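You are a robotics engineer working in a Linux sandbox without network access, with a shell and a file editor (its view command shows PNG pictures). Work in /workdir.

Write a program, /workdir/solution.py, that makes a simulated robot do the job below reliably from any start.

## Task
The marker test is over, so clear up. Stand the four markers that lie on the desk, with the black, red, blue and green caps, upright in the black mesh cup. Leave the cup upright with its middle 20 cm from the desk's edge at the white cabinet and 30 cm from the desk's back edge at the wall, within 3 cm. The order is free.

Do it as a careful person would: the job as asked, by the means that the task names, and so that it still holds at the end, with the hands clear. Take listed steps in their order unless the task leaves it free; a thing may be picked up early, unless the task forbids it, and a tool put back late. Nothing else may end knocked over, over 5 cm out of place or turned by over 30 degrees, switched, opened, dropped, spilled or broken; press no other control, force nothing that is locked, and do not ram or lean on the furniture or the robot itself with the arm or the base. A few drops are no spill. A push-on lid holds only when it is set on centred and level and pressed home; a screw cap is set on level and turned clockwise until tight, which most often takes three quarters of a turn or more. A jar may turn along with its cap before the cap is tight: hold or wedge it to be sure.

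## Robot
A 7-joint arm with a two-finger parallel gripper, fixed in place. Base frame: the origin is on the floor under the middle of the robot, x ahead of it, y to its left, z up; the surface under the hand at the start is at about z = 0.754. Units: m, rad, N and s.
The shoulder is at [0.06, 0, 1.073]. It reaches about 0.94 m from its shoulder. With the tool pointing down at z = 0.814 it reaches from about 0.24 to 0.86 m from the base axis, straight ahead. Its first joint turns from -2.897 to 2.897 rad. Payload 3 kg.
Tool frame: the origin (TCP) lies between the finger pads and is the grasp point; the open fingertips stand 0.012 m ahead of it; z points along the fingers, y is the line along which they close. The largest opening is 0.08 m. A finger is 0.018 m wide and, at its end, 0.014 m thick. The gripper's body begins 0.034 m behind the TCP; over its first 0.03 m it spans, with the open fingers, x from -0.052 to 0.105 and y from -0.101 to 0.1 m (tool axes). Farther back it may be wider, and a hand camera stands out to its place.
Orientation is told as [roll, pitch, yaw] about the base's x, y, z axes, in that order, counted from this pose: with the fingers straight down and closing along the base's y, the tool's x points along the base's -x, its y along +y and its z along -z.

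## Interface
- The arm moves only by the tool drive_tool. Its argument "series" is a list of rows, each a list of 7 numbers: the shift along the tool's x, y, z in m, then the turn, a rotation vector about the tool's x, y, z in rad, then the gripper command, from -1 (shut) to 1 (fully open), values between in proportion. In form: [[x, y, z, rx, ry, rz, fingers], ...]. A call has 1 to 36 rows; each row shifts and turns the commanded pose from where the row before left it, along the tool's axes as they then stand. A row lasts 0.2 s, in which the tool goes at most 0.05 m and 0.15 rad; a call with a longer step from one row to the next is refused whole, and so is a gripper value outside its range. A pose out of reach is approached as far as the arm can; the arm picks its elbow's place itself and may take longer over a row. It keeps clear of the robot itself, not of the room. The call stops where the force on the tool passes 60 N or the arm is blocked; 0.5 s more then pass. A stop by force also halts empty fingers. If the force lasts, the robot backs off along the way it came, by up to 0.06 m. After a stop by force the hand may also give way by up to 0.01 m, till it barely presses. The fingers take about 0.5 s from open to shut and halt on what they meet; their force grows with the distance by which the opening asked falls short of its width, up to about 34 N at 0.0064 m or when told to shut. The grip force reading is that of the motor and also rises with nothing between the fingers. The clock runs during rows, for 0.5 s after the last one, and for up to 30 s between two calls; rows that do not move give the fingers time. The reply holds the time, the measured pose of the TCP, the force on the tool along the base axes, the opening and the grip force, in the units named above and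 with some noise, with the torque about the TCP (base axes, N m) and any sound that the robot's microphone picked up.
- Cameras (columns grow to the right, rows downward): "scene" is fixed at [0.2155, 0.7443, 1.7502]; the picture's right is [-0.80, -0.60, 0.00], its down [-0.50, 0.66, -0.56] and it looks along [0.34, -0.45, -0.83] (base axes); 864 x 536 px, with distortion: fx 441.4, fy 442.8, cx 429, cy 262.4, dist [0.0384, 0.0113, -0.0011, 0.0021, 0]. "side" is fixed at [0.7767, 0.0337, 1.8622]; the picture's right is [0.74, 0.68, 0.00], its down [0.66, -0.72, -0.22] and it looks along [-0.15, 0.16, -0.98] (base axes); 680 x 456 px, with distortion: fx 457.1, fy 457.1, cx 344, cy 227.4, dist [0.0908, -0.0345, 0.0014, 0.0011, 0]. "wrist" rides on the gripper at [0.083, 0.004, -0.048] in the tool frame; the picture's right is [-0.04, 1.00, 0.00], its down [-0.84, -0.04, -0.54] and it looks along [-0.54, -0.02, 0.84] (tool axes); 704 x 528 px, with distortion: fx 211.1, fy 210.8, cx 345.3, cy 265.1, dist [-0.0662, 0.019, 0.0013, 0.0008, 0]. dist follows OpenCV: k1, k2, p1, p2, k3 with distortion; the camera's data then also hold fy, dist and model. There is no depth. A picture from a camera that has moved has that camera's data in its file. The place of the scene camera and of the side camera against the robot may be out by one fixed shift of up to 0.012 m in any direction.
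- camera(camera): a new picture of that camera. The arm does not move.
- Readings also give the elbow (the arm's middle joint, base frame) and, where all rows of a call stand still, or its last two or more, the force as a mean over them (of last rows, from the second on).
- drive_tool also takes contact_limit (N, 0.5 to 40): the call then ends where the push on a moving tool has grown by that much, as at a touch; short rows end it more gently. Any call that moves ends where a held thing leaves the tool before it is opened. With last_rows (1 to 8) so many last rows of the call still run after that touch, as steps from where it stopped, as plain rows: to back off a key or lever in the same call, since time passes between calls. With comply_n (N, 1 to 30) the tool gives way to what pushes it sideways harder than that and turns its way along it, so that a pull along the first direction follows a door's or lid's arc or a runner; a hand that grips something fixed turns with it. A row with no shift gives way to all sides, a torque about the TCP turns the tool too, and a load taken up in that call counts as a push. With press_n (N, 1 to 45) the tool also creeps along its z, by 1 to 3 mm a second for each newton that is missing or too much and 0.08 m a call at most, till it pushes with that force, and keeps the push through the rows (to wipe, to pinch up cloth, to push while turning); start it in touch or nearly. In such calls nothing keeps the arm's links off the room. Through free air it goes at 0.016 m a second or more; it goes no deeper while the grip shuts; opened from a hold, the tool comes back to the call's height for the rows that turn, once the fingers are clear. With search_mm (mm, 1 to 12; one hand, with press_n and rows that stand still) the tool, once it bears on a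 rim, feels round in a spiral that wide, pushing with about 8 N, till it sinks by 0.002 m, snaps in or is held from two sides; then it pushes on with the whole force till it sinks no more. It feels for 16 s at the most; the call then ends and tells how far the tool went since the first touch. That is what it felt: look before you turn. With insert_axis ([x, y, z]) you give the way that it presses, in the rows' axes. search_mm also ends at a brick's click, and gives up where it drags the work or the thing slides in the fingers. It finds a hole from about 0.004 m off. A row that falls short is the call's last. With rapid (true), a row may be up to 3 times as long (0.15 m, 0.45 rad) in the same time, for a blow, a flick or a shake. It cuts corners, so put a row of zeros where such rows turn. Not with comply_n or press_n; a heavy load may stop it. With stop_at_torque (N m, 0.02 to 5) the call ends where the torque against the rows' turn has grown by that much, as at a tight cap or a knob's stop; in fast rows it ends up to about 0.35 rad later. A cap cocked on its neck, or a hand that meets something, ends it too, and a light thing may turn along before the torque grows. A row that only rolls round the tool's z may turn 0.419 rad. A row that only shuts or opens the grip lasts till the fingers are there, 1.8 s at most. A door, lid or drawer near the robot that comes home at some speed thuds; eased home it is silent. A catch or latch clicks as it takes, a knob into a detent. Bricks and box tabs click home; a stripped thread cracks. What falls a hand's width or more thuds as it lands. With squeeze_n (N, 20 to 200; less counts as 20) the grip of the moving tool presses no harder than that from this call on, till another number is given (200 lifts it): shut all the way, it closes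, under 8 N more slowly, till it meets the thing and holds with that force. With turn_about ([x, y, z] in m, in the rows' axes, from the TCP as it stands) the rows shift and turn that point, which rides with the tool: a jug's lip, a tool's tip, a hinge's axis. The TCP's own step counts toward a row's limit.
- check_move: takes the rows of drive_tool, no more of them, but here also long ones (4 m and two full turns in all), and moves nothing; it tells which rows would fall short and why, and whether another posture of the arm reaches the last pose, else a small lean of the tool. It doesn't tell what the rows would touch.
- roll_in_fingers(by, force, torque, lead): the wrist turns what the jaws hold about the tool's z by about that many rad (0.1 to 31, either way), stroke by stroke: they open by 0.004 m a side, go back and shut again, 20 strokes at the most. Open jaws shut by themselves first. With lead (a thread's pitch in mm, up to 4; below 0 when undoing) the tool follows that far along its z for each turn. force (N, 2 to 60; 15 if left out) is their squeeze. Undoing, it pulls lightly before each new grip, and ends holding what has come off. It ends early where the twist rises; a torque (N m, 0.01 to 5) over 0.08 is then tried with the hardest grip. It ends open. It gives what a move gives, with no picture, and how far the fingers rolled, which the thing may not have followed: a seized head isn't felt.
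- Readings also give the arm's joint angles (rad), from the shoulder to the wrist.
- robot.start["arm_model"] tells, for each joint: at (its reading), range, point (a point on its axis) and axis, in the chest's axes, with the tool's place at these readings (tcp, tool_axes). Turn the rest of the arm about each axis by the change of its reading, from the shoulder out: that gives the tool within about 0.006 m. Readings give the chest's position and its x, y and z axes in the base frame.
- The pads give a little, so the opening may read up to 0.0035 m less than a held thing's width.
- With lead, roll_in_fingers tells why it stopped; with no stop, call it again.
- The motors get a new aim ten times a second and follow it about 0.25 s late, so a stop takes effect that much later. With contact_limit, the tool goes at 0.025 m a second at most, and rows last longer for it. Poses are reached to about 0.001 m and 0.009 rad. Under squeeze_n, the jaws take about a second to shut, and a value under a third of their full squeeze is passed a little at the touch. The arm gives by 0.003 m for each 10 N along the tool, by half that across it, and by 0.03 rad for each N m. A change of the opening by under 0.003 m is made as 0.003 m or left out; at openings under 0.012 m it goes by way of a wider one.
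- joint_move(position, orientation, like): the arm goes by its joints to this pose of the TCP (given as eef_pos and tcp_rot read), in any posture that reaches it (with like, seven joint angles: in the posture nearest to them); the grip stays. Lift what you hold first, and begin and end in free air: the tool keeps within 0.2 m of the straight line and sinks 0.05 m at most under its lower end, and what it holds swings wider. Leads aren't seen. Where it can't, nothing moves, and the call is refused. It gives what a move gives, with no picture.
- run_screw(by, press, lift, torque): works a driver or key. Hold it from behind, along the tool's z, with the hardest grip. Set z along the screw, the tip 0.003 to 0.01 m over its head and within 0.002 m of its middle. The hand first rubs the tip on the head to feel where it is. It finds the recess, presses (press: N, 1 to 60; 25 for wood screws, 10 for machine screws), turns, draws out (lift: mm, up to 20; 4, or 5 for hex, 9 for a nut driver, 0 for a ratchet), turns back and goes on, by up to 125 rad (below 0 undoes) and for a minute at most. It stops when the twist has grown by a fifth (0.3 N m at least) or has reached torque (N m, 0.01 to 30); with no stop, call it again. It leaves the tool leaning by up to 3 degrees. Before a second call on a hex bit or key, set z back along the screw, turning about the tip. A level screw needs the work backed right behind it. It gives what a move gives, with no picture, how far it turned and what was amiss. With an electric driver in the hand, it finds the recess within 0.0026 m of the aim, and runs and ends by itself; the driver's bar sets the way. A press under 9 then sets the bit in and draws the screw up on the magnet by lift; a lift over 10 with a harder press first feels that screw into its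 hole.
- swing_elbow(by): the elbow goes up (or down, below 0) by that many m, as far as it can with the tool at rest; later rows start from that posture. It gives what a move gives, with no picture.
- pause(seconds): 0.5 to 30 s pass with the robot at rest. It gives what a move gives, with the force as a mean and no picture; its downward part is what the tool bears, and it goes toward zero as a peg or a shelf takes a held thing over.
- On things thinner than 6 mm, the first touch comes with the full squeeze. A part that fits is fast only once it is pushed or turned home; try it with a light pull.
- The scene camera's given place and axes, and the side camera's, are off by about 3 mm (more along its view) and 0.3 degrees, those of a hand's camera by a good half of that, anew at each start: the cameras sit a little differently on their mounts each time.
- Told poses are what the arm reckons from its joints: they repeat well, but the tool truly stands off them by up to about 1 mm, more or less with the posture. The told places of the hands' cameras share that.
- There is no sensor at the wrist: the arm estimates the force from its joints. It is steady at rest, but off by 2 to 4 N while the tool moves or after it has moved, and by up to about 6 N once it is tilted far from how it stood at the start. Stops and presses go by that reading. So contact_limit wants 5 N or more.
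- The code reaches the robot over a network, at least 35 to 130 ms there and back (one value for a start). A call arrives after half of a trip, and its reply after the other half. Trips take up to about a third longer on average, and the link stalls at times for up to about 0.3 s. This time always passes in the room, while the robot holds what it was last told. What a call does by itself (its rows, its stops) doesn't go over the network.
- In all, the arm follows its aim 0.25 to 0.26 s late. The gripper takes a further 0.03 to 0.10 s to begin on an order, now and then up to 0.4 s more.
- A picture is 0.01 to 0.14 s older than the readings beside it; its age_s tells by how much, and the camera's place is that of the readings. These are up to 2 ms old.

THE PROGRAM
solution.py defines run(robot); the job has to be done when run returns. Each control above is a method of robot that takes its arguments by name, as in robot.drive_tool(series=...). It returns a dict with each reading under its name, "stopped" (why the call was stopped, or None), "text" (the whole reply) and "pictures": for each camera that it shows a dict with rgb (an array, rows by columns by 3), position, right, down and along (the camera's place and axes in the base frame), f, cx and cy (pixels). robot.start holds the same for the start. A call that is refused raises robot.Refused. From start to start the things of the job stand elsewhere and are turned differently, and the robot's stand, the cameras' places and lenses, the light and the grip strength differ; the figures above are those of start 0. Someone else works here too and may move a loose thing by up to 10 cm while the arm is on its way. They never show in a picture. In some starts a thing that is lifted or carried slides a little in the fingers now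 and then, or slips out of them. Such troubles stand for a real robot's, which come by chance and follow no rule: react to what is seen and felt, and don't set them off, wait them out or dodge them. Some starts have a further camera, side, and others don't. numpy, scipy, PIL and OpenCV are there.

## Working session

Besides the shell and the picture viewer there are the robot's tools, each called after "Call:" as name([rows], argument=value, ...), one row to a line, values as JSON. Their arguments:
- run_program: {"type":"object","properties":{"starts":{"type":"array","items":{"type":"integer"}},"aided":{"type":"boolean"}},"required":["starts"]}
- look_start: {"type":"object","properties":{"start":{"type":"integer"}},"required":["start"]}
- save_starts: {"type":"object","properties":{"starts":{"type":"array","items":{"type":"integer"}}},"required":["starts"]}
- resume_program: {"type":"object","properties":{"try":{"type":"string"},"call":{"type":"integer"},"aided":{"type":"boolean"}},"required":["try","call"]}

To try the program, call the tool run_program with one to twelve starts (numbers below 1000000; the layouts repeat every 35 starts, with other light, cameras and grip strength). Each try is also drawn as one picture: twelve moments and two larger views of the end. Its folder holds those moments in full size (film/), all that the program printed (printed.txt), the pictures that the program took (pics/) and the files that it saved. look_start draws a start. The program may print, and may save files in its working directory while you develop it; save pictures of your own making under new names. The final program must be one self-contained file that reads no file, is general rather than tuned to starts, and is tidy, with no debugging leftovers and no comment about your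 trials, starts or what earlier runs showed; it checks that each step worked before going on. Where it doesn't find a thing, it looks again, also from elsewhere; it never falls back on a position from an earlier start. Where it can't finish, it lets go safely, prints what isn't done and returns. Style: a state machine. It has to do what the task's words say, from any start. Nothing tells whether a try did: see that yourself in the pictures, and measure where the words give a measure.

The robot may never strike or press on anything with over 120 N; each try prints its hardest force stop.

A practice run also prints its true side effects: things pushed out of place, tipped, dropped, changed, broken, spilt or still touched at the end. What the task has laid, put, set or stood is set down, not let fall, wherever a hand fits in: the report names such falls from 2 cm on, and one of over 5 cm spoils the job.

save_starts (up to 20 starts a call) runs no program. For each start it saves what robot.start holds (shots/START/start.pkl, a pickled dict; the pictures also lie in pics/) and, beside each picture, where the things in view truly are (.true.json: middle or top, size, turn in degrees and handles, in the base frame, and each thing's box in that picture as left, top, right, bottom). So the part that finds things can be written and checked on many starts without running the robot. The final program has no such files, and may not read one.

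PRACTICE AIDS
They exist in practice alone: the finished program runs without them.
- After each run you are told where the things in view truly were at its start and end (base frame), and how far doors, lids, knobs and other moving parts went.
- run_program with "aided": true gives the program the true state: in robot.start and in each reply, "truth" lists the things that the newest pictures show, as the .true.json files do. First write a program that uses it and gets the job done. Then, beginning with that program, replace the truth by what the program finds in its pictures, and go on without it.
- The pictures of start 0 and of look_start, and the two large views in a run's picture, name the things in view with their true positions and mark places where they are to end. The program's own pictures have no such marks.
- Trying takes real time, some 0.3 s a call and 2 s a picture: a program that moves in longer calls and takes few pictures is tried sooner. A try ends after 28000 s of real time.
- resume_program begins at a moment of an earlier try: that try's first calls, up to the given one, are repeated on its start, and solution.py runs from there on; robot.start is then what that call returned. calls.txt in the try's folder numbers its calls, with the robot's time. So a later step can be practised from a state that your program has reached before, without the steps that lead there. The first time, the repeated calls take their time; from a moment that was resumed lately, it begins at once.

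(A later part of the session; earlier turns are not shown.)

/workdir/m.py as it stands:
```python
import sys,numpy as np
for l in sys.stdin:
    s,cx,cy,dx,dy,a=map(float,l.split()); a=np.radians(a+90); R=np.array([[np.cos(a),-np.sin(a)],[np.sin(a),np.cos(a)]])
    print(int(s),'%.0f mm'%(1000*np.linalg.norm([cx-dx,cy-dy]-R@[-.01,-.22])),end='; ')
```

Call:
run_program(starts=[195,198,199,200,201,202,203,204,205,207,208,209])

```text
start 195: the program ran to its end; ended at 306 s after 191 calls; force stops 0; side effects: none; picture: runs/027_start195/film.png
truly, at the start (base frame, m): mesh pen cup middle [0.73, 0.466, 0.808], turned 104.0 degrees; wooden desk top [0.478, 0.716, 0.758], turned -83.0 degrees; black-capped marker middle [0.255, 0.741, 0.766], turned -83.0 degrees; red-capped marker middle [0.345, 0.832, 0.766], turned -83.0 degrees; blue-capped marker middle [0.239, 0.538, 0.766], turned -83.0 degrees; green-capped marker middle [0.297, 0.645, 0.766], turned -83.0 degrees; marker cap middle [0.18, 0.531, 0.767], turned -83.0 degrees; marker cap middle [0.238, 0.638, 0.767], turned -83.0 degrees
truly, at the end (base frame, m): mesh pen cup middle [0.487, 0.501, 0.808], turned 105.0 degrees; wooden desk top [0.478, 0.716, 0.758], turned -83.0 degrees; black-capped marker middle [0.476, 0.524, 0.831], turned 82.0 degrees; red-capped marker middle [0.465, 0.486, 0.831], turned 64.0 degrees; blue-capped marker middle [0.504, 0.519, 0.831], turned 71.0 degrees; green-capped marker middle [0.493, 0.476, 0.831], turned 81.0 degrees; marker cap middle [0.475, 0.524, 0.89], turned 82.0 degrees; marker cap middle [0.464, 0.486, 0.89], turned 64.0 degrees; marker cap middle [0.504, 0.519, 0.89], turned 71.0 degrees; marker cap middle [0.492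, 0.476, 0.89], turned 81.0 degrees; folded paper middle [0.61, 0.579, 0.759], its own corners [[0.543, 0.608, 0.758], [0.551, 0.537, 0.76], [0.675, 0.548, 0.76], [0.665, 0.625, 0.758]], 39% lying open
Done: the four markers stand in the cup, and the cup is in its place.

start 198: the program ran to its end; ended at 240 s after 164 calls; force stops 0; side effects: none; picture: runs/027_start198/film.png
truly, at the start (base frame, m): mesh pen cup middle [0.089, -0.704, 0.797], turned 44.0 degrees; wooden desk top [0.379, -0.654, 0.746], turned -179.0 degrees; black-capped marker middle [0.424, -0.434, 0.754], turned -179.0 degrees; red-capped marker middle [0.506, -0.532, 0.754], turned -179.0 degrees; blue-capped marker middle [0.223, -0.4, 0.754], turned -179.0 degrees; green-capped marker middle [0.324, -0.467, 0.754], turned -179.0 degrees; marker cap middle [0.422, -0.375, 0.755], turned -179.0 degrees; marker cap middle [0.323, -0.408, 0.755], turned -179.0 degrees; marker cap middle [0.221, -0.34, 0.755], turned -179.0 degrees; marker cap middle [0.505, -0.473, 0.755], turned -179.0 degrees
truly, at the end (base frame, m): mesh pen cup middle [0.162, -0.647, 0.797], turned 42.0 degrees; wooden desk top [0.379, -0.654, 0.746], turned -179.0 degrees; black-capped marker middle [0.191, -0.652, 0.819], turned -58.0 degrees; red-capped marker middle [0.163, -0.622, 0.819], turned -47.0 degrees; blue-capped marker middle [0.16, -0.673, 0.819], turned -50.0 degrees; green-capped marker middle [0.138, -0.637, 0.819], turned -47.0 degrees; marker cap middle [0.163, -0.621, 0.878], turned -47.0 degrees; marker cap middle [0.191, -0.652, 0.878], turned -58.0 degrees; marker cap middle [0.138, -0.636, 0.878], turned -47.0 degrees; marker cap middle [0.161, -0.672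, 0.878], turned -50.0 degrees; folded paper middle [0.231, -0.773, 0.747], its own corners [[0.265, -0.709, 0.746], [0.194, -0.711, 0.748], [0.194, -0.835, 0.748], [0.271, -0.832, 0.746]], 39% lying open
Done: the four markers stand in the cup, and the cup is in its place.

start 199: the program ran to its end; ended at 252 s after 169 calls; force stops 0; side effects: none; picture: runs/027_start199/film.png
truly, at the start (base frame, m): mesh pen cup middle [0.837, -0.092, 0.808], turned 133.0 degrees; wooden desk top [0.694, 0.288, 0.757], turned -91.0 degrees; black-capped marker middle [0.477, 0.344, 0.765], turned -91.0 degrees; red-capped marker middle [0.579, 0.421, 0.765], turned -91.0 degrees; blue-capped marker middle [0.432, 0.145, 0.765], turned -91.0 degrees; green-capped marker middle [0.504, 0.243, 0.765], turned -91.0 degrees; marker cap middle [0.418, 0.345, 0.766], turned -91.0 degrees; marker cap middle [0.445, 0.244, 0.766], turned -91.0 degrees; marker cap middle [0.373, 0.146, 0.766], turned -91.0 degrees
truly, at the end (base frame, m): mesh pen cup middle [0.679, 0.068, 0.808], turned 132.0 degrees; wooden desk top [0.694, 0.288, 0.757], turned -91.0 degrees; black-capped marker middle [0.687, 0.09, 0.83], turned 40.0 degrees; red-capped marker middle [0.652, 0.07, 0.83], turned 56.0 degrees; blue-capped marker middle [0.702, 0.065, 0.83], turned 41.0 degrees; green-capped marker middle [0.667, 0.043, 0.83], turned 41.0 degrees; marker cap middle [0.652, 0.07, 0.889], turned 56.0 degrees; marker cap middle [0.686, 0.091, 0.889], turned 40.0 degrees; marker cap middle [0.666, 0.044, 0.889], turned 41.0 degrees; marker cap middle [0.701, 0.066, 0.889], turned 41.0 degrees; folded paper middle [0.805, 0.134, 0.758], its own corners [[0.743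, 0.172, 0.757], [0.741, 0.1, 0.759], [0.865, 0.095, 0.759], [0.867, 0.171, 0.757]], 39% lying open
Done: the four markers stand in the cup, and the cup is in its place.

start 200: the program ran to its end; ended at 245 s after 158 calls; force stops 0; side effects: none; picture: runs/027_start200/film.png
truly, at the start (base frame, m): mesh pen cup middle [0.873, -0.032, 0.804], turned -76.0 degrees; wooden desk top [0.718, 0.259, 0.753], turned -95.0 degrees; black-capped marker middle [0.505, 0.329, 0.761], turned -95.0 degrees; red-capped marker middle [0.612, 0.399, 0.761], turned -95.0 degrees; blue-capped marker middle [0.446, 0.134, 0.761], turned -95.0 degrees; green-capped marker middle [0.526, 0.227, 0.761], turned -95.0 degrees; blank sheet middle [0.713, -0.481, 0.859], its own corners [[0.568, -0.371, 0.862], [0.561, -0.581, 0.859], [0.858, -0.591, 0.859], [0.865, -0.381, 0.863]], 100% lying open
truly, at the end (base frame, m): mesh pen cup middle [0.687, 0.041, 0.804], turned -74.0 degrees; wooden desk top [0.718, 0.259, 0.753], turned -95.0 degrees; black-capped marker middle [0.694, 0.069, 0.826], turned 28.0 degrees; red-capped marker middle [0.659, 0.049, 0.826], turned 28.0 degrees; blue-capped marker middle [0.711, 0.041, 0.826], turned 28.0 degrees; green-capped marker middle [0.673, 0.02, 0.826], turned 37.0 degrees; marker cap middle [0.659, 0.05, 0.885], turned 28.0 degrees; marker cap middle [0.694, 0.07, 0.885], turned 28.0 degrees; marker cap middle [0.672, 0.021, 0.885], turned 37.0 degrees; marker cap middle [0.71, 0.041, 0.885], turned 28.0 degrees; folded paper middle [0.818, 0.097, 0.754], its own corners [[0.758, 0.139, 0.753], [0.752, 0.068, 0.755], [0.875, 0.053, 0.755], [0.882, 0.129, 0.753]], 39% lying open
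Done: the four markers stand in the cup, and the cup is in its place.

start 201: the program ran to its end; ended at 241 s after 159 calls; force stops 0; side effects: none; picture: runs/027_start201/film.png
truly, at the start (base frame, m): mesh pen cup middle [0.711, -0.104, 0.797], turned 135.0 degrees; wooden desk top [0.736, 0.248, 0.746], turned -95.0 degrees; black-capped marker middle [0.523, 0.318, 0.754], turned -95.0 degrees; red-capped marker middle [0.63, 0.389, 0.754], turned -95.0 degrees; blue-capped marker middle [0.465, 0.123, 0.754], turned -95.0 degrees; green-capped marker middle [0.544, 0.216, 0.754], turned -95.0 degrees; marker cap middle [0.406, 0.128, 0.755], turned -95.0 degrees; marker cap middle [0.485, 0.221, 0.755], turned -95.0 degrees
truly, at the end (base frame, m): mesh pen cup middle [0.702, 0.033, 0.797], turned 133.0 degrees; wooden desk top [0.736, 0.248, 0.746], turned -95.0 degrees; black-capped marker middle [0.712, 0.056, 0.819], turned 38.0 degrees; red-capped marker middle [0.677, 0.035, 0.819], turned 22.0 degrees; blue-capped marker middle [0.727, 0.028, 0.819], turned 36.0 degrees; green-capped marker middle [0.689, 0.011, 0.819], turned 32.0 degrees; marker cap middle [0.677, 0.036, 0.878], turned 22.0 degrees; marker cap middle [0.712, 0.057, 0.878], turned 38.0 degrees; marker cap middle [0.689, 0.012, 0.878], turned 32.0 degrees; marker cap middle [0.726, 0.028, 0.878], turned 36.0 degrees; folded paper middle [0.836, 0.087, 0.747], its own corners [[0.777, 0.128, 0.746], [0.771, 0.057, 0.748], [0.894, 0.043, 0.748], [0.9, 0.12, 0.746]], 39% lying open
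Done: the four markers stand in the cup, and the cup is in its place.

start 202: the program ran to its end; ended at 247 s after 161 calls; force stops 0; side effects: none; picture: runs/027_start202/film.png
truly, at the start (base frame, m): mesh pen cup middle [0.801, 0.117, 0.798], turned 39.0 degrees; wooden desk top [0.697, 0.36, 0.747], turned -90.0 degrees; black-capped marker middle [0.478, 0.408, 0.755], turned -90.0 degrees; red-capped marker middle [0.577, 0.489, 0.755], turned -90.0 degrees; blue-capped marker middle [0.439, 0.208, 0.755], turned -90.0 degrees; green-capped marker middle [0.508, 0.309, 0.755], turned -90.0 degrees; marker cap middle [0.449, 0.308, 0.756], turned -90.0 degrees; marker cap middle [0.418, 0.408, 0.756], turned -90.0 degrees; marker cap middle [0.38, 0.208, 0.756], turned -90.0 degrees; marker cap middle [0.518, 0.489, 0.756], turned -90.0 degrees
truly, at the end (base frame, m): mesh pen cup middle [0.685, 0.14, 0.798], turned 36.0 degrees; wooden desk top [0.697, 0.36, 0.747], turned -90.0 degrees; black-capped marker middle [0.694, 0.162, 0.82], turned 38.0 degrees; red-capped marker middle [0.66, 0.14, 0.82], turned 31.0 degrees; blue-capped marker middle [0.711, 0.142, 0.82], turned 29.0 degrees; green-capped marker middle [0.672, 0.118, 0.82], turned 26.0 degrees; marker cap middle [0.66, 0.141, 0.879], turned 31.0 degrees; marker cap middle [0.694, 0.163, 0.879], turned 38.0 degrees; marker cap middle [0.672, 0.119, 0.879], turned 26.0 degrees; marker cap middle [0.71, 0.142, 0.879], turned 29.0 degrees; folded paper middle [0.812, 0.209, 0.748], its own corners [[0.749, 0.245, 0.747], [0.75, 0.174, 0.749], [0.874, 0.172, 0.749], [0.873, 0.249, 0.747]], 39% lying open
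Done: the four markers stand in the cup, and the cup is in its place.

start 203: the program ran to its end; ended at 246 s after 160 calls; force stops 0; side effects: none; picture: runs/027_start203/film.png
truly, at the start (base frame, m): mesh pen cup middle [0.863, -0.024, 0.81], turned -58.0 degrees; wooden desk top [0.766, 0.255, 0.76], turned -97.0 degrees; black-capped marker middle [0.555, 0.331, 0.768], turned -97.0 degrees; red-capped marker middle [0.664, 0.399, 0.768], turned -97.0 degrees; blue-capped marker middle [0.491, 0.138, 0.768], turned -97.0 degrees; green-capped marker middle [0.573, 0.229, 0.768], turned -97.0 degrees; marker cap middle [0.496, 0.339, 0.768], turned -97.0 degrees
truly, at the end (base frame, m): mesh pen cup middle [0.727, 0.042, 0.81], turned -58.0 degrees; wooden desk top [0.766, 0.255, 0.76], turned -97.0 degrees; black-capped marker middle [0.738, 0.067, 0.832], turned 32.0 degrees; red-capped marker middle [0.703, 0.047, 0.832], turned 36.0 degrees; blue-capped marker middle [0.753, 0.041, 0.832], turned 31.0 degrees; green-capped marker middle [0.715, 0.022, 0.832], turned 27.0 degrees; marker cap middle [0.703, 0.048, 0.892], turned 36.0 degrees; marker cap middle [0.737, 0.067, 0.892], turned 32.0 degrees; marker cap middle [0.714, 0.023, 0.892], turned 27.0 degrees; marker cap middle [0.752, 0.041, 0.892], turned 31.0 degrees; folded paper middle [0.861, 0.091, 0.76], its own corners [[0.803, 0.135, 0.76], [0.795, 0.064, 0.761], [0.917, 0.046, 0.761], [0.926, 0.122, 0.76]], 39% lying open
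Done: the four markers stand in the cup, and the cup is in its place.

start 204: the program ran to its end; ended at 236 s after 160 calls; force stops 0; side effects: none; picture: runs/027_start204/film.png
truly, at the start (base frame, m): mesh pen cup middle [0.947, 0.153, 0.791], turned 86.0 degrees; wooden desk top [0.704, 0.326, 0.741], turned -86.0 degrees; black-capped marker middle [0.482, 0.36, 0.749], turned -86.0 degrees; red-capped marker middle [0.576, 0.447, 0.749], turned -86.0 degrees; blue-capped marker middle [0.456, 0.158, 0.749], turned -86.0 degrees; green-capped marker middle [0.519, 0.262, 0.749], turned -86.0 degrees; marker cap middle [0.397, 0.153, 0.75], turned -86.0 degrees; marker cap middle [0.46, 0.258, 0.75], turned -86.0 degrees
truly, at the end (base frame, m): mesh pen cup middle [0.706, 0.108, 0.791], turned 82.0 degrees; wooden desk top [0.704, 0.326, 0.741], turned -86.0 degrees; black-capped marker middle [0.713, 0.133, 0.814], turned 36.0 degrees; red-capped marker middle [0.677, 0.113, 0.814], turned 31.0 degrees; blue-capped marker middle [0.728, 0.108, 0.814], turned 35.0 degrees; green-capped marker middle [0.694, 0.085, 0.814], turned 34.0 degrees; marker cap middle [0.677, 0.113, 0.873], turned 31.0 degrees; marker cap middle [0.712, 0.133, 0.873], turned 36.0 degrees; marker cap middle [0.694, 0.086, 0.873], turned 34.0 degrees; marker cap middle [0.727, 0.108, 0.873], turned 35.0 degrees; folded paper middle [0.829, 0.182, 0.742], its own corners [[0.763, 0.214, 0.741], [0.769, 0.143, 0.743], [0.892, 0.149, 0.743], [0.886, 0.225, 0.741]], 39% lying open
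Done: the four markers stand in the cup, and the cup is in its place.

start 205: the program ran to its end; ended at 247 s after 156 calls; force stops 0; side effects: none; picture: runs/027_start205/film.png
truly, at the start (base frame, m): mesh pen cup middle [0.878, -0.048, 0.796], turned -124.0 degrees; wooden desk top [0.67, 0.334, 0.745], turned -91.0 degrees; black-capped marker middle [0.453, 0.389, 0.753], turned -91.0 degrees; red-capped marker middle [0.554, 0.466, 0.753], turned -91.0 degrees; blue-capped marker middle [0.408, 0.19, 0.753], turned -91.0 degrees; green-capped marker middle [0.48, 0.288, 0.753], turned -91.0 degrees
truly, at the end (base frame, m): mesh pen cup middle [0.65, 0.114, 0.796], turned -127.0 degrees; wooden desk top [0.67, 0.334, 0.745], turned -91.0 degrees; black-capped marker middle [0.658, 0.139, 0.818], turned 44.0 degrees; red-capped marker middle [0.621, 0.125, 0.818], turned 36.0 degrees; blue-capped marker middle [0.673, 0.119, 0.818], turned 35.0 degrees; green-capped marker middle [0.636, 0.097, 0.818], turned 35.0 degrees; marker cap middle [0.621, 0.125, 0.877], turned 36.0 degrees; marker cap middle [0.657, 0.139, 0.877], turned 44.0 degrees; marker cap middle [0.636, 0.097, 0.877], turned 35.0 degrees; marker cap middle [0.672, 0.12, 0.877], turned 35.0 degrees; folded paper middle [0.781, 0.18, 0.746], its own corners [[0.719, 0.217, 0.745], [0.718, 0.146, 0.747], [0.842, 0.14, 0.747], [0.843, 0.217, 0.745]], 39% lying open
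Done: the four markers stand in the cup, and the cup is in its place.

start 207: the program ran to its end; ended at 254 s after 166 calls; force stops 0; side effects: none; picture: runs/027_start207/film.png
truly, at the start (base frame, m): mesh pen cup middle [0.583, 0.576, 0.798], turned -110.0 degrees; wooden desk top [0.338, 0.736, 0.748], turned -45.0 degrees; black-capped marker middle [0.148, 0.617, 0.755], turned -45.0 degrees; red-capped marker middle [0.162, 0.744, 0.755], turned -45.0 degrees; blue-capped marker middle [0.261, 0.447, 0.755], turned -45.0 degrees; green-capped marker middle [0.24, 0.567, 0.755], turned -45.0 degrees; marker cap middle [0.219, 0.405, 0.756], turned -45.0 degrees; marker cap middle [0.198, 0.525, 0.756], turned -45.0 degrees; marker cap middle [0.106, 0.575, 0.756], turned -45.0 degrees
truly, at the end (base frame, m): mesh pen cup middle [0.488, 0.572, 0.798], turned -112.0 degrees; wooden desk top [0.338, 0.736, 0.748], turned -45.0 degrees; black-capped marker middle [0.477, 0.596, 0.82], turned 71.0 degrees; red-capped marker middle [0.468, 0.557, 0.82], turned 67.0 degrees; blue-capped marker middle [0.506, 0.59, 0.82], turned 68.0 degrees; green-capped marker middle [0.497, 0.549, 0.82], turned 70.0 degrees; marker cap middle [0.468, 0.557, 0.88], turned 67.0 degrees; marker cap middle [0.476, 0.596, 0.879], turned 71.0 degrees; marker cap middle [0.496, 0.55, 0.879], turned 70.0 degrees; marker cap middle [0.506, 0.59, 0.879], turned 68.0 degrees; folded paper middle [0.526, 0.709, 0.748], its own corners [[0.456, 0.69, 0.748], [0.507, 0.64, 0.749], [0.597, 0.726, 0.749], [0.542, 0.78, 0.748]], 39% lying open
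Done: the four markers stand in the cup, and the cup is in its place.

start 208: the program ran to its end; ended at 246 s after 158 calls; force stops 0; side effects: none; picture: runs/027_start208/film.png
truly, at the start (base frame, m): mesh pen cup middle [0.884, 0.22, 0.798], turned -54.0 degrees; wooden desk top [0.634, 0.512, 0.748], turned -84.0 degrees; black-capped marker middle [0.411, 0.538, 0.756], turned -84.0 degrees; red-capped marker middle [0.502, 0.628, 0.756], turned -84.0 degrees; blue-capped marker middle [0.393, 0.335, 0.756], turned -84.0 degrees; green-capped marker middle [0.452, 0.442, 0.756], turned -84.0 degrees
truly, at the end (base frame, m): mesh pen cup middle [0.647, 0.288, 0.798], turned -55.0 degrees; wooden desk top [0.634, 0.512, 0.748], turned -84.0 degrees; black-capped marker middle [0.649, 0.315, 0.82], turned 43.0 degrees; red-capped marker middle [0.624, 0.284, 0.82], turned 39.0 degrees; blue-capped marker middle [0.672, 0.294, 0.82], turned 40.0 degrees; green-capped marker middle [0.651, 0.26, 0.82], turned 39.0 degrees; marker cap middle [0.623, 0.285, 0.88], turned 39.0 degrees; marker cap middle [0.649, 0.316, 0.88], turned 43.0 degrees; marker cap middle [0.671, 0.295, 0.88], turned 40.0 degrees; marker cap middle [0.65, 0.26, 0.88], turned 39.0 degrees; folded paper middle [0.764, 0.374, 0.749], its own corners [[0.697, 0.403, 0.748], [0.706, 0.332, 0.749], [0.829, 0.342, 0.749], [0.82, 0.419, 0.748]], 39% lying open
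Done: the four markers stand in the cup, and the cup is in its place.

start 209: the program ran to its end; ended at 237 s after 160 calls; force stops 0; side effects: none; picture: runs/027_start209/film.png
truly, at the start (base frame, m): mesh pen cup middle [0.689, -0.088, 0.809], turned 17.0 degrees; wooden desk top [0.712, 0.285, 0.759], turned -95.0 degrees; black-capped marker middle [0.499, 0.354, 0.767], turned -95.0 degrees; red-capped marker middle [0.606, 0.425, 0.767], turned -95.0 degrees; blue-capped marker middle [0.441, 0.158, 0.767], turned -95.0 degrees; green-capped marker middle [0.52, 0.252, 0.767], turned -95.0 degrees; marker cap middle [0.382, 0.164, 0.767], turned -95.0 degrees
truly, at the end (base frame, m): mesh pen cup middle [0.681, 0.062, 0.809], turned 13.0 degrees; wooden desk top [0.712, 0.285, 0.759], turned -95.0 degrees; black-capped marker middle [0.692, 0.086, 0.831], turned 23.0 degrees; red-capped marker middle [0.656, 0.066, 0.831], turned 27.0 degrees; blue-capped marker middle [0.706, 0.06, 0.831], turned 21.0 degrees; green-capped marker middle [0.671, 0.04, 0.831], turned 21.0 degrees; marker cap middle [0.656, 0.067, 0.891], turned 27.0 degrees; marker cap middle [0.691, 0.086, 0.891], turned 23.0 degrees; marker cap middle [0.671, 0.04, 0.891], turned 21.0 degrees; marker cap middle [0.706, 0.06, 0.891], turned 21.0 degrees; folded paper middle [0.813, 0.124, 0.76], its own corners [[0.753, 0.165, 0.759], [0.747, 0.094, 0.76], [0.871, 0.08, 0.76], [0.877, 0.157, 0.759]], 39% lying open
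truly, parts that move: left cabinet drawer slides from 0 (shut) to 330 (open) mm: 0 at the start, 0 to 0 on the way, 0 at the end
Done: the four markers stand in the cup, and the cup is in its place.
```

```bash
cd /workdir && cp solution.py final_v3.py && python m.py <<'E'
195 .487 .501 .478 .716 -83
198 .162 -.647 .379 -.654 -179
199 .679 .068 .694 .288 -91
200 .687 .041 .718 .259 -95
201 .702 .033 .736 .248 -95
202 .685 .14 .697 .36 -90
203 .727 .042 .766 .255 -97
204 .706 .108 .704 .326 -86
205 .65 .114 .67 .334 -91
207 .488 .572 .338 .736 -45
208 .647 .288 .634 .512 -84
209 .681 .062 .712 .285 -95
E
```

```text
195 9 mm; 198 3 mm; 199 1 mm; 200 2 mm; 201 6 mm; 202 2 mm; 203 5 mm; 204 4 mm; 205 6 mm; 207 2 mm; 208 4 mm; 209 5 mm; 
```

Call:
run_program(starts=[175,176,177,178,179,180,181,182,183,184,185,186])

```text
start 175: the program ran to its end; ended at 251 s after 165 calls; force stops 0; side effects: none; picture: runs/028_start175/film.png
truly, at the start (base frame, m): mesh pen cup middle [0.933, 0.078, 0.805], turned 107.0 degrees; wooden desk top [0.722, 0.385, 0.754], turned -88.0 degrees; black-capped marker middle [0.501, 0.426, 0.762], turned -88.0 degrees; red-capped marker middle [0.598, 0.51, 0.762], turned -88.0 degrees; blue-capped marker middle [0.47, 0.224, 0.762], turned -88.0 degrees; green-capped marker middle [0.535, 0.327, 0.762], turned -88.0 degrees; marker cap middle [0.41, 0.222, 0.763], turned -88.0 degrees; marker cap middle [0.476, 0.325, 0.763], turned -88.0 degrees
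truly, at the end (base frame, m): mesh pen cup middle [0.718, 0.166, 0.805], turned 109.0 degrees; wooden desk top [0.722, 0.385, 0.754], turned -88.0 degrees; black-capped marker middle [0.689, 0.166, 0.827], turned 39.0 degrees; red-capped marker middle [0.742, 0.148, 0.827], turned 160.0 degrees; blue-capped marker middle [0.741, 0.172, 0.827], turned 39.0 degrees; green-capped marker middle [0.716, 0.173, 0.819], turned 75.0 degrees; marker cap middle [0.688, 0.167, 0.886], turned 39.0 degrees; marker cap middle [0.715, 0.207, 0.868], turned 75.0 degrees; marker cap middle [0.741, 0.173, 0.886], turned 39.0 degrees; marker cap middle [0.742, 0.147, 0.886], turned 160.0 degrees; folded paper middle [0.843, 0.239, 0.755], its own corners [[0.778, 0.272, 0.754], [0.781, 0.201, 0.756], [0.905, 0.203, 0.756], [0.902, 0.28, 0.754]], 39% lying open
Done: the four markers stand in the cup, and the cup is in its place.

start 176: the program ran to its end; ended at 246 s after 160 calls; force stops 0; side effects: none; picture: runs/028_start176/film.png
truly, at the start (base frame, m): mesh pen cup middle [0.786, -0.026, 0.792], turned -44.0 degrees; wooden desk top [0.679, 0.333, 0.742], turned -88.0 degrees; black-capped marker middle [0.459, 0.376, 0.749], turned -88.0 degrees; red-capped marker middle [0.557, 0.46, 0.749], turned -88.0 degrees; blue-capped marker middle [0.426, 0.175, 0.749], turned -88.0 degrees; green-capped marker middle [0.492, 0.277, 0.749], turned -88.0 degrees; marker cap middle [0.4, 0.374, 0.75], turned -88.0 degrees; marker cap middle [0.433, 0.276, 0.75], turned -88.0 degrees; marker cap middle [0.366, 0.173, 0.75], turned -88.0 degrees; marker cap middle [0.497, 0.458, 0.75], turned -88.0 degrees
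truly, at the end (base frame, m): mesh pen cup middle [0.679, 0.11, 0.792], turned -43.0 degrees; wooden desk top [0.679, 0.333, 0.742], turned -88.0 degrees; black-capped marker middle [0.687, 0.137, 0.814], turned 27.0 degrees; red-capped marker middle [0.655, 0.115, 0.814], turned 34.0 degrees; blue-capped marker middle [0.705, 0.113, 0.814], turned 23.0 degrees; green-capped marker middle [0.668, 0.088, 0.814], turned 45.0 degrees; marker cap middle [0.654, 0.115, 0.874], turned 34.0 degrees; marker cap middle [0.686, 0.137, 0.873], turned 27.0 degrees; marker cap middle [0.668, 0.089, 0.873], turned 45.0 degrees; marker cap middle [0.705, 0.114, 0.873], turned 23.0 degrees; folded paper middle [0.799, 0.186, 0.742], its own corners [[0.734, 0.22, 0.742], [0.737, 0.148, 0.743], [0.861, 0.149, 0.743], [0.858, 0.226, 0.742]], 39% lying open
Done: the four markers stand in the cup, and the cup is in its place.

start 177: the program ran to its end; ended at 245 s after 160 calls; force stops 0; side effects: none; picture: runs/028_start177/film.png
truly, at the start (base frame, m): mesh pen cup middle [0.563, -0.022, 0.796], turned -171.0 degrees; wooden desk top [0.711, 0.292, 0.745], turned -89.0 degrees; black-capped marker middle [0.491, 0.338, 0.753], turned -89.0 degrees; red-capped marker middle [0.59, 0.42, 0.753], turned -89.0 degrees; blue-capped marker middle [0.455, 0.138, 0.753], turned -89.0 degrees; green-capped marker middle [0.523, 0.239, 0.753], turned -89.0 degrees; marker cap middle [0.395, 0.137, 0.754], turned -89.0 degrees; marker cap middle [0.464, 0.238, 0.754], turned -89.0 degrees
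truly, at the end (base frame, m): mesh pen cup middle [0.702, 0.073, 0.796], turned -173.0 degrees; wooden desk top [0.711, 0.292, 0.745], turned -89.0 degrees; black-capped marker middle [0.711, 0.098, 0.818], turned 24.0 degrees; red-capped marker middle [0.677, 0.077, 0.818], turned 21.0 degrees; blue-capped marker middle [0.727, 0.072, 0.818], turned 30.0 degrees; green-capped marker middle [0.691, 0.053, 0.818], turned 21.0 degrees; marker cap middle [0.677, 0.078, 0.877], turned 21.0 degrees; marker cap middle [0.711, 0.098, 0.877], turned 24.0 degrees; marker cap middle [0.691, 0.054, 0.877], turned 21.0 degrees; marker cap middle [0.726, 0.073, 0.877], turned 30.0 degrees; folded paper middle [0.828, 0.143, 0.746], its own corners [[0.764, 0.178, 0.746], [0.766, 0.106, 0.747], [0.89, 0.106, 0.747], [0.888, 0.182, 0.746]], 39% lying open
Done: the four markers stand in the cup, and the cup is in its place.

start 178: the program ran to its end; ended at 255 s after 159 calls; force stops 0; side effects: none; picture: runs/028_start178/film.png
truly, at the start (base frame, m): mesh pen cup middle [0.858, -0.048, 0.808], turned 42.0 degrees; wooden desk top [0.739, 0.292, 0.758], turned -90.0 degrees; black-capped marker middle [0.52, 0.341, 0.766], turned -90.0 degrees; red-capped marker middle [0.62, 0.421, 0.766], turned -90.0 degrees; blue-capped marker middle [0.481, 0.141, 0.766], turned -90.0 degrees; green-capped marker middle [0.551, 0.241, 0.766], turned -90.0 degrees; marker cap middle [0.422, 0.14, 0.766], turned -90.0 degrees; marker cap middle [0.491, 0.241, 0.766], turned -90.0 degrees; marker cap middle [0.461, 0.34, 0.766], turned -90.0 degrees
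truly, at the end (base frame, m): mesh pen cup middle [0.73, 0.076, 0.808], turned 42.0 degrees; wooden desk top [0.739, 0.292, 0.758], turned -90.0 degrees; black-capped marker middle [0.739, 0.102, 0.83], turned 37.0 degrees; red-capped marker middle [0.704, 0.082, 0.83], turned 31.0 degrees; blue-capped marker middle [0.754, 0.076, 0.83], turned 35.0 degrees; green-capped marker middle [0.718, 0.055, 0.83], turned 31.0 degrees; marker cap middle [0.703, 0.083, 0.89], turned 31.0 degrees; marker cap middle [0.738, 0.102, 0.89], turned 37.0 degrees; marker cap middle [0.717, 0.056, 0.89], turned 31.0 degrees; marker cap middle [0.754, 0.076, 0.89], turned 35.0 degrees; folded paper middle [0.854, 0.141, 0.758], its own corners [[0.791, 0.177, 0.758], [0.792, 0.105, 0.759], [0.916, 0.103, 0.759], [0.915, 0.18, 0.758]], 39% lying open
Done: the four markers stand in the cup, and the cup is in its place.

start 179: the program ran to its end; ended at 242 s after 159 calls; force stops 0; side effects: none; picture: runs/028_start179/film.png
truly, at the start (base frame, m): mesh pen cup middle [0.64, 0.038, 0.801], turned 168.0 degrees; wooden desk top [0.752, 0.269, 0.751], turned -94.0 degrees; black-capped marker middle [0.537, 0.333, 0.759], turned -94.0 degrees; red-capped marker middle [0.642, 0.406, 0.759], turned -94.0 degrees; blue-capped marker middle [0.483, 0.137, 0.759], turned -94.0 degrees; green-capped marker middle [0.56, 0.232, 0.759], turned -94.0 degrees; marker cap middle [0.478, 0.338, 0.76], turned -94.0 degrees
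truly, at the end (base frame, m): mesh pen cup middle [0.724, 0.057, 0.801], turned 167.0 degrees; wooden desk top [0.752, 0.269, 0.751], turned -94.0 degrees; black-capped marker middle [0.733, 0.08, 0.824], turned 40.0 degrees; red-capped marker middle [0.696, 0.063, 0.824], turned 28.0 degrees; blue-capped marker middle [0.748, 0.054, 0.824], turned 39.0 degrees; green-capped marker middle [0.711, 0.034, 0.824], turned 37.0 degrees; marker cap middle [0.696, 0.063, 0.883], turned 28.0 degrees; marker cap middle [0.733, 0.081, 0.883], turned 40.0 degrees; marker cap middle [0.71, 0.034, 0.883], turned 37.0 degrees; marker cap middle [0.748, 0.055, 0.883], turned 39.0 degrees; folded paper middle [0.855, 0.11, 0.752], its own corners [[0.795, 0.15, 0.751], [0.79, 0.079, 0.753], [0.914, 0.067, 0.753], [0.918, 0.144, 0.751]], 39% lying open
Done: the four markers stand in the cup, and the cup is in its place.

start 180: the program ran to its end; ended at 257 s after 176 calls; force stops 0; side effects: none; picture: runs/028_start180/film.png
truly, at the start (base frame, m): mesh pen cup middle [0.662, 0.367, 0.8], turned -158.0 degrees; wooden desk top [0.679, 0.431, 0.75], turned -84.0 degrees; black-capped marker middle [0.456, 0.459, 0.758], turned -84.0 degrees; red-capped marker middle [0.548, 0.548, 0.758], turned -84.0 degrees; blue-capped marker middle [0.436, 0.256, 0.758], turned -84.0 degrees; green-capped marker middle [0.496, 0.363, 0.758], turned -84.0 degrees; marker cap middle [0.377, 0.25, 0.759], turned -84.0 degrees
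truly, at the end (base frame, m): mesh pen cup middle [0.687, 0.21, 0.8], turned -165.0 degrees; wooden desk top [0.679, 0.431, 0.75], turned -84.0 degrees; black-capped marker middle [0.692, 0.233, 0.823], turned 51.0 degrees; red-capped marker middle [0.663, 0.206, 0.823], turned 47.0 degrees; blue-capped marker middle [0.712, 0.212, 0.823], turned 43.0 degrees; green-capped marker middle [0.681, 0.184, 0.823], turned 48.0 degrees; marker cap middle [0.662, 0.206, 0.882], turned 47.0 degrees; marker cap middle [0.692, 0.233, 0.882], turned 51.0 degrees; marker cap middle [0.68, 0.185, 0.882], turned 48.0 degrees; marker cap middle [0.712, 0.212, 0.882], turned 43.0 degrees; folded paper middle [0.807, 0.291, 0.751], its own corners [[0.741, 0.321, 0.75], [0.748, 0.25, 0.752], [0.872, 0.259, 0.752], [0.864, 0.335, 0.75]], 39% lying open
Done: the four markers stand in the cup, and the cup is in its place.

start 181: the program ran to its end; ended at 240 s after 159 calls; force stops 0; side effects: none; picture: runs/028_start181/film.png
truly, at the start (base frame, m): mesh pen cup middle [0.745, 0.024, 0.802], turned 19.0 degrees; wooden desk top [0.693, 0.34, 0.752], turned -88.0 degrees; black-capped marker middle [0.472, 0.381, 0.76], turned -88.0 degrees; red-capped marker middle [0.569, 0.465, 0.76], turned -88.0 degrees; blue-capped marker middle [0.441, 0.18, 0.76], turned -88.0 degrees; green-capped marker middle [0.507, 0.283, 0.76], turned -88.0 degrees; marker cap middle [0.381, 0.177, 0.76], turned -88.0 degrees
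truly, at the end (base frame, m): mesh pen cup middle [0.689, 0.122, 0.802], turned 18.0 degrees; wooden desk top [0.693, 0.34, 0.752], turned -88.0 degrees; black-capped marker middle [0.696, 0.147, 0.824], turned 35.0 degrees; red-capped marker middle [0.663, 0.123, 0.824], turned 35.0 degrees; blue-capped marker middle [0.714, 0.123, 0.824], turned 35.0 degrees; green-capped marker middle [0.679, 0.099, 0.824], turned 35.0 degrees; marker cap middle [0.662, 0.124, 0.884], turned 35.0 degrees; marker cap middle [0.695, 0.148, 0.884], turned 35.0 degrees; marker cap middle [0.679, 0.099, 0.884], turned 35.0 degrees; marker cap middle [0.714, 0.123, 0.884], turned 35.0 degrees; folded paper middle [0.814, 0.194, 0.752], its own corners [[0.749, 0.227, 0.752], [0.752, 0.156, 0.753], [0.876, 0.158, 0.753], [0.873, 0.235, 0.752]], 39% lying open
Done: the four markers stand in the cup, and the cup is in its place.

start 182: the program ran to its end; ended at 237 s after 158 calls; force stops 0; side effects: none; picture: runs/028_start182/film.png
truly, at the start (base frame, m): mesh pen cup middle [0.597, -0.075, 0.804], turned -15.0 degrees; wooden desk top [0.702, 0.27, 0.753], turned -96.0 degrees; black-capped marker middle [0.489, 0.342, 0.761], turned -96.0 degrees; red-capped marker middle [0.597, 0.412, 0.761], turned -96.0 degrees; blue-capped marker middle [0.429, 0.148, 0.761], turned -96.0 degrees; green-capped marker middle [0.509, 0.24, 0.761], turned -96.0 degrees
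truly, at the end (base frame, m): mesh pen cup middle [0.666, 0.057, 0.804], turned -19.0 degrees; wooden desk top [0.702, 0.27, 0.753], turned -96.0 degrees; black-capped marker middle [0.675, 0.082, 0.826], turned 33.0 degrees; red-capped marker middle [0.641, 0.063, 0.826], turned 23.0 degrees; blue-capped marker middle [0.691, 0.054, 0.826], turned 37.0 degrees; green-capped marker middle [0.654, 0.036, 0.826], turned 36.0 degrees; marker cap middle [0.641, 0.064, 0.885], turned 23.0 degrees; marker cap middle [0.675, 0.083, 0.885], turned 33.0 degrees; marker cap middle [0.654, 0.037, 0.885], turned 36.0 degrees; marker cap middle [0.691, 0.055, 0.885], turned 37.0 degrees; folded paper middle [0.8, 0.107, 0.754], its own corners [[0.741, 0.15, 0.753], [0.734, 0.079, 0.755], [0.857, 0.063, 0.755], [0.864, 0.14, 0.753]], 39% lying open
Done: the four markers stand in the cup, and the cup is in its place.

start 183: the program ran to its end; ended at 246 s after 162 calls; force stops 0; side effects: none; picture: runs/028_start183/film.png
truly, at the start (base frame, m): mesh pen cup middle [0.778, -0.035, 0.804], turned -24.0 degrees; wooden desk top [0.732, 0.331, 0.753], turned -90.0 degrees; black-capped marker middle [0.513, 0.381, 0.761], turned -90.0 degrees; red-capped marker middle [0.613, 0.461, 0.761], turned -90.0 degrees; blue-capped marker middle [0.473, 0.181, 0.761], turned -90.0 degrees; green-capped marker middle [0.543, 0.281, 0.761], turned -90.0 degrees; marker cap middle [0.414, 0.181, 0.762], turned -90.0 degrees; marker cap middle [0.484, 0.281, 0.762], turned -90.0 degrees; marker cap middle [0.454, 0.381, 0.762], turned -90.0 degrees
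truly, at the end (base frame, m): mesh pen cup middle [0.721, 0.111, 0.804], turned -24.0 degrees; wooden desk top [0.732, 0.331, 0.753], turned -90.0 degrees; black-capped marker middle [0.73, 0.138, 0.826], turned 25.0 degrees; red-capped marker middle [0.696, 0.114, 0.826], turned 27.0 degrees; blue-capped marker middle [0.747, 0.112, 0.826], turned 27.0 degrees; green-capped marker middle [0.712, 0.089, 0.826], turned 27.0 degrees; marker cap middle [0.695, 0.114, 0.885], turned 27.0 degrees; marker cap middle [0.729, 0.138, 0.885], turned 25.0 degrees; marker cap middle [0.712, 0.09, 0.885], turned 27.0 degrees; marker cap middle [0.747, 0.112, 0.885], turned 27.0 degrees; folded paper middle [0.846, 0.18, 0.754], its own corners [[0.783, 0.216, 0.753], [0.783, 0.144, 0.755], [0.907, 0.142, 0.755], [0.907, 0.218, 0.753]], 39% lying open
Done: the four markers stand in the cup, and the cup is in its place.

start 184: the program ran to its end; ended at 238 s after 159 calls; force stops 0; side effects: none; picture: runs/028_start184/film.png
truly, at the start (base frame, m): mesh pen cup middle [0.793, -0.007, 0.799], turned -75.0 degrees; wooden desk top [0.766, 0.267, 0.749], turned -97.0 degrees; black-capped marker middle [0.554, 0.342, 0.757], turned -97.0 degrees; red-capped marker middle [0.663, 0.41, 0.757], turned -97.0 degrees; blue-capped marker middle [0.491, 0.148, 0.757], turned -97.0 degrees; green-capped marker middle [0.573, 0.239, 0.757], turned -97.0 degrees; marker cap middle [0.496, 0.349, 0.757], turned -97.0 degrees; marker cap middle [0.514, 0.246, 0.757], turned -97.0 degrees; marker cap middle [0.604, 0.417, 0.757], turned -97.0 degrees
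truly, at the end (base frame, m): mesh pen cup middle [0.727, 0.047, 0.799], turned -74.0 degrees; wooden desk top [0.766, 0.267, 0.749], turned -97.0 degrees; black-capped marker middle [0.739, 0.072, 0.821], turned 18.0 degrees; red-capped marker middle [0.703, 0.053, 0.821], turned 38.0 degrees; blue-capped marker middle [0.753, 0.045, 0.821], turned 19.0 degrees; green-capped marker middle [0.717, 0.026, 0.821], turned 20.0 degrees; marker cap middle [0.703, 0.053, 0.881], turned 38.0 degrees; marker cap middle [0.739, 0.072, 0.881], turned 18.0 degrees; marker cap middle [0.716, 0.026, 0.881], turned 20.0 degrees; marker cap middle [0.753, 0.045, 0.881], turned 19.0 degrees; folded paper middle [0.862, 0.103, 0.749], its own corners [[0.803, 0.146, 0.749], [0.795, 0.075, 0.75], [0.918, 0.058, 0.75], [0.927, 0.134, 0.749]], 39% lying open
Done: the four markers stand in the cup, and the cup is in its place.

start 185: the program ran to its end; ended at 246 s after 164 calls; force stops 0; side effects: none; picture: runs/028_start185/film.png
truly, at the start (base frame, m): mesh pen cup middle [0.906, 0.038, 0.808], turned 106.0 degrees; wooden desk top [0.716, 0.348, 0.758], turned -87.0 degrees; black-capped marker middle [0.495, 0.388, 0.766], turned -87.0 degrees; red-capped marker middle [0.591, 0.473, 0.766], turned -87.0 degrees; blue-capped marker middle [0.465, 0.186, 0.766], turned -87.0 degrees; green-capped marker middle [0.53, 0.29, 0.766], turned -87.0 degrees; marker cap middle [0.405, 0.184, 0.766], turned -87.0 degrees
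truly, at the end (base frame, m): mesh pen cup middle [0.715, 0.128, 0.808], turned 105.0 degrees; wooden desk top [0.716, 0.348, 0.758], turned -87.0 degrees; black-capped marker middle [0.724, 0.15, 0.83], turned 46.0 degrees; red-capped marker middle [0.689, 0.131, 0.83], turned 45.0 degrees; blue-capped marker middle [0.743, 0.122, 0.83], turned 48.0 degrees; green-capped marker middle [0.706, 0.104, 0.83], turned 31.0 degrees; marker cap middle [0.689, 0.131, 0.89], turned 45.0 degrees; marker cap middle [0.723, 0.15, 0.89], turned 46.0 degrees; marker cap middle [0.705, 0.105, 0.89], turned 31.0 degrees; marker cap middle [0.742, 0.123, 0.89], turned 48.0 degrees; folded paper middle [0.837, 0.202, 0.758], its own corners [[0.773, 0.235, 0.758], [0.776, 0.164, 0.759], [0.9, 0.167, 0.759], [0.896, 0.244, 0.758]], 39% lying open
Done: the four markers stand in the cup, and the cup is in its place.

start 186: the program ran to its end; ended at 255 s after 164 calls; force stops 0; side effects: none; picture: runs/028_start186/film.png
truly, at the start (base frame, m): mesh pen cup middle [0.837, 0.108, 0.796], turned -20.0 degrees; wooden desk top [0.643, 0.384, 0.746], turned -84.0 degrees; black-capped marker middle [0.42, 0.41, 0.754], turned -84.0 degrees; red-capped marker middle [0.511, 0.5, 0.754], turned -84.0 degrees; blue-capped marker middle [0.402, 0.207, 0.754], turned -84.0 degrees; green-capped marker middle [0.461, 0.314, 0.754], turned -84.0 degrees; marker cap middle [0.361, 0.404, 0.755], turned -84.0 degrees
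truly, at the end (base frame, m): mesh pen cup middle [0.651, 0.164, 0.796], turned -22.0 degrees; wooden desk top [0.643, 0.384, 0.746], turned -84.0 degrees; black-capped marker middle [0.659, 0.189, 0.819], turned 30.0 degrees; red-capped marker middle [0.628, 0.163, 0.819], turned 40.0 degrees; blue-capped marker middle [0.679, 0.169, 0.819], turned 40.0 degrees; green-capped marker middle [0.645, 0.141, 0.819], turned 40.0 degrees; marker cap middle [0.628, 0.164, 0.878], turned 40.0 degrees; marker cap middle [0.658, 0.19, 0.878], turned 30.0 degrees; marker cap middle [0.645, 0.142, 0.878], turned 40.0 degrees; marker cap middle [0.678, 0.17, 0.878], turned 40.0 degrees; folded paper middle [0.773, 0.246, 0.747], its own corners [[0.706, 0.275, 0.746], [0.714, 0.204, 0.748], [0.838, 0.214, 0.748], [0.829, 0.291, 0.746]], 39% lying open
Done: the four markers stand in the cup, and the cup is in its place.
```

```bash
cd /workdir && md5sum solution.py final_v3.py && wc -l solution.py && ls runs | tail -30 && cat m.py
```

```text
8e1b03e9cbc9497c9d339f2627281c5a  solution.py
8e1b03e9cbc9497c9d339f2627281c5a  final_v3.py
1257 solution.py
025_start169
025_start170
025_start171
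025_start172
025_start173
026_start172
027_start195
027_start198
027_start199
027_start200
027_start201
027_start202
027_start203
027_start204
027_start205
027_start207
027_start208
027_start209
028_start175
028_start176
028_start177
028_start178
028_start179
028_start180
028_start181
028_start182
028_start183
028_start184
028_start185
028_start186
import sys,numpy as np
for l in sys.stdin:
    s,cx,cy,dx,dy,a=map(float,l.split()); a=np.radians(a+90); R=np.array([[np.cos(a),-np.sin(a)],[np.sin(a),np.cos(a)]])
    print(int(s),'%.0f mm'%(1000*np.linalg.norm([cx-dx,cy-dy]-R@[-.01,-.22])),end='; ')
```

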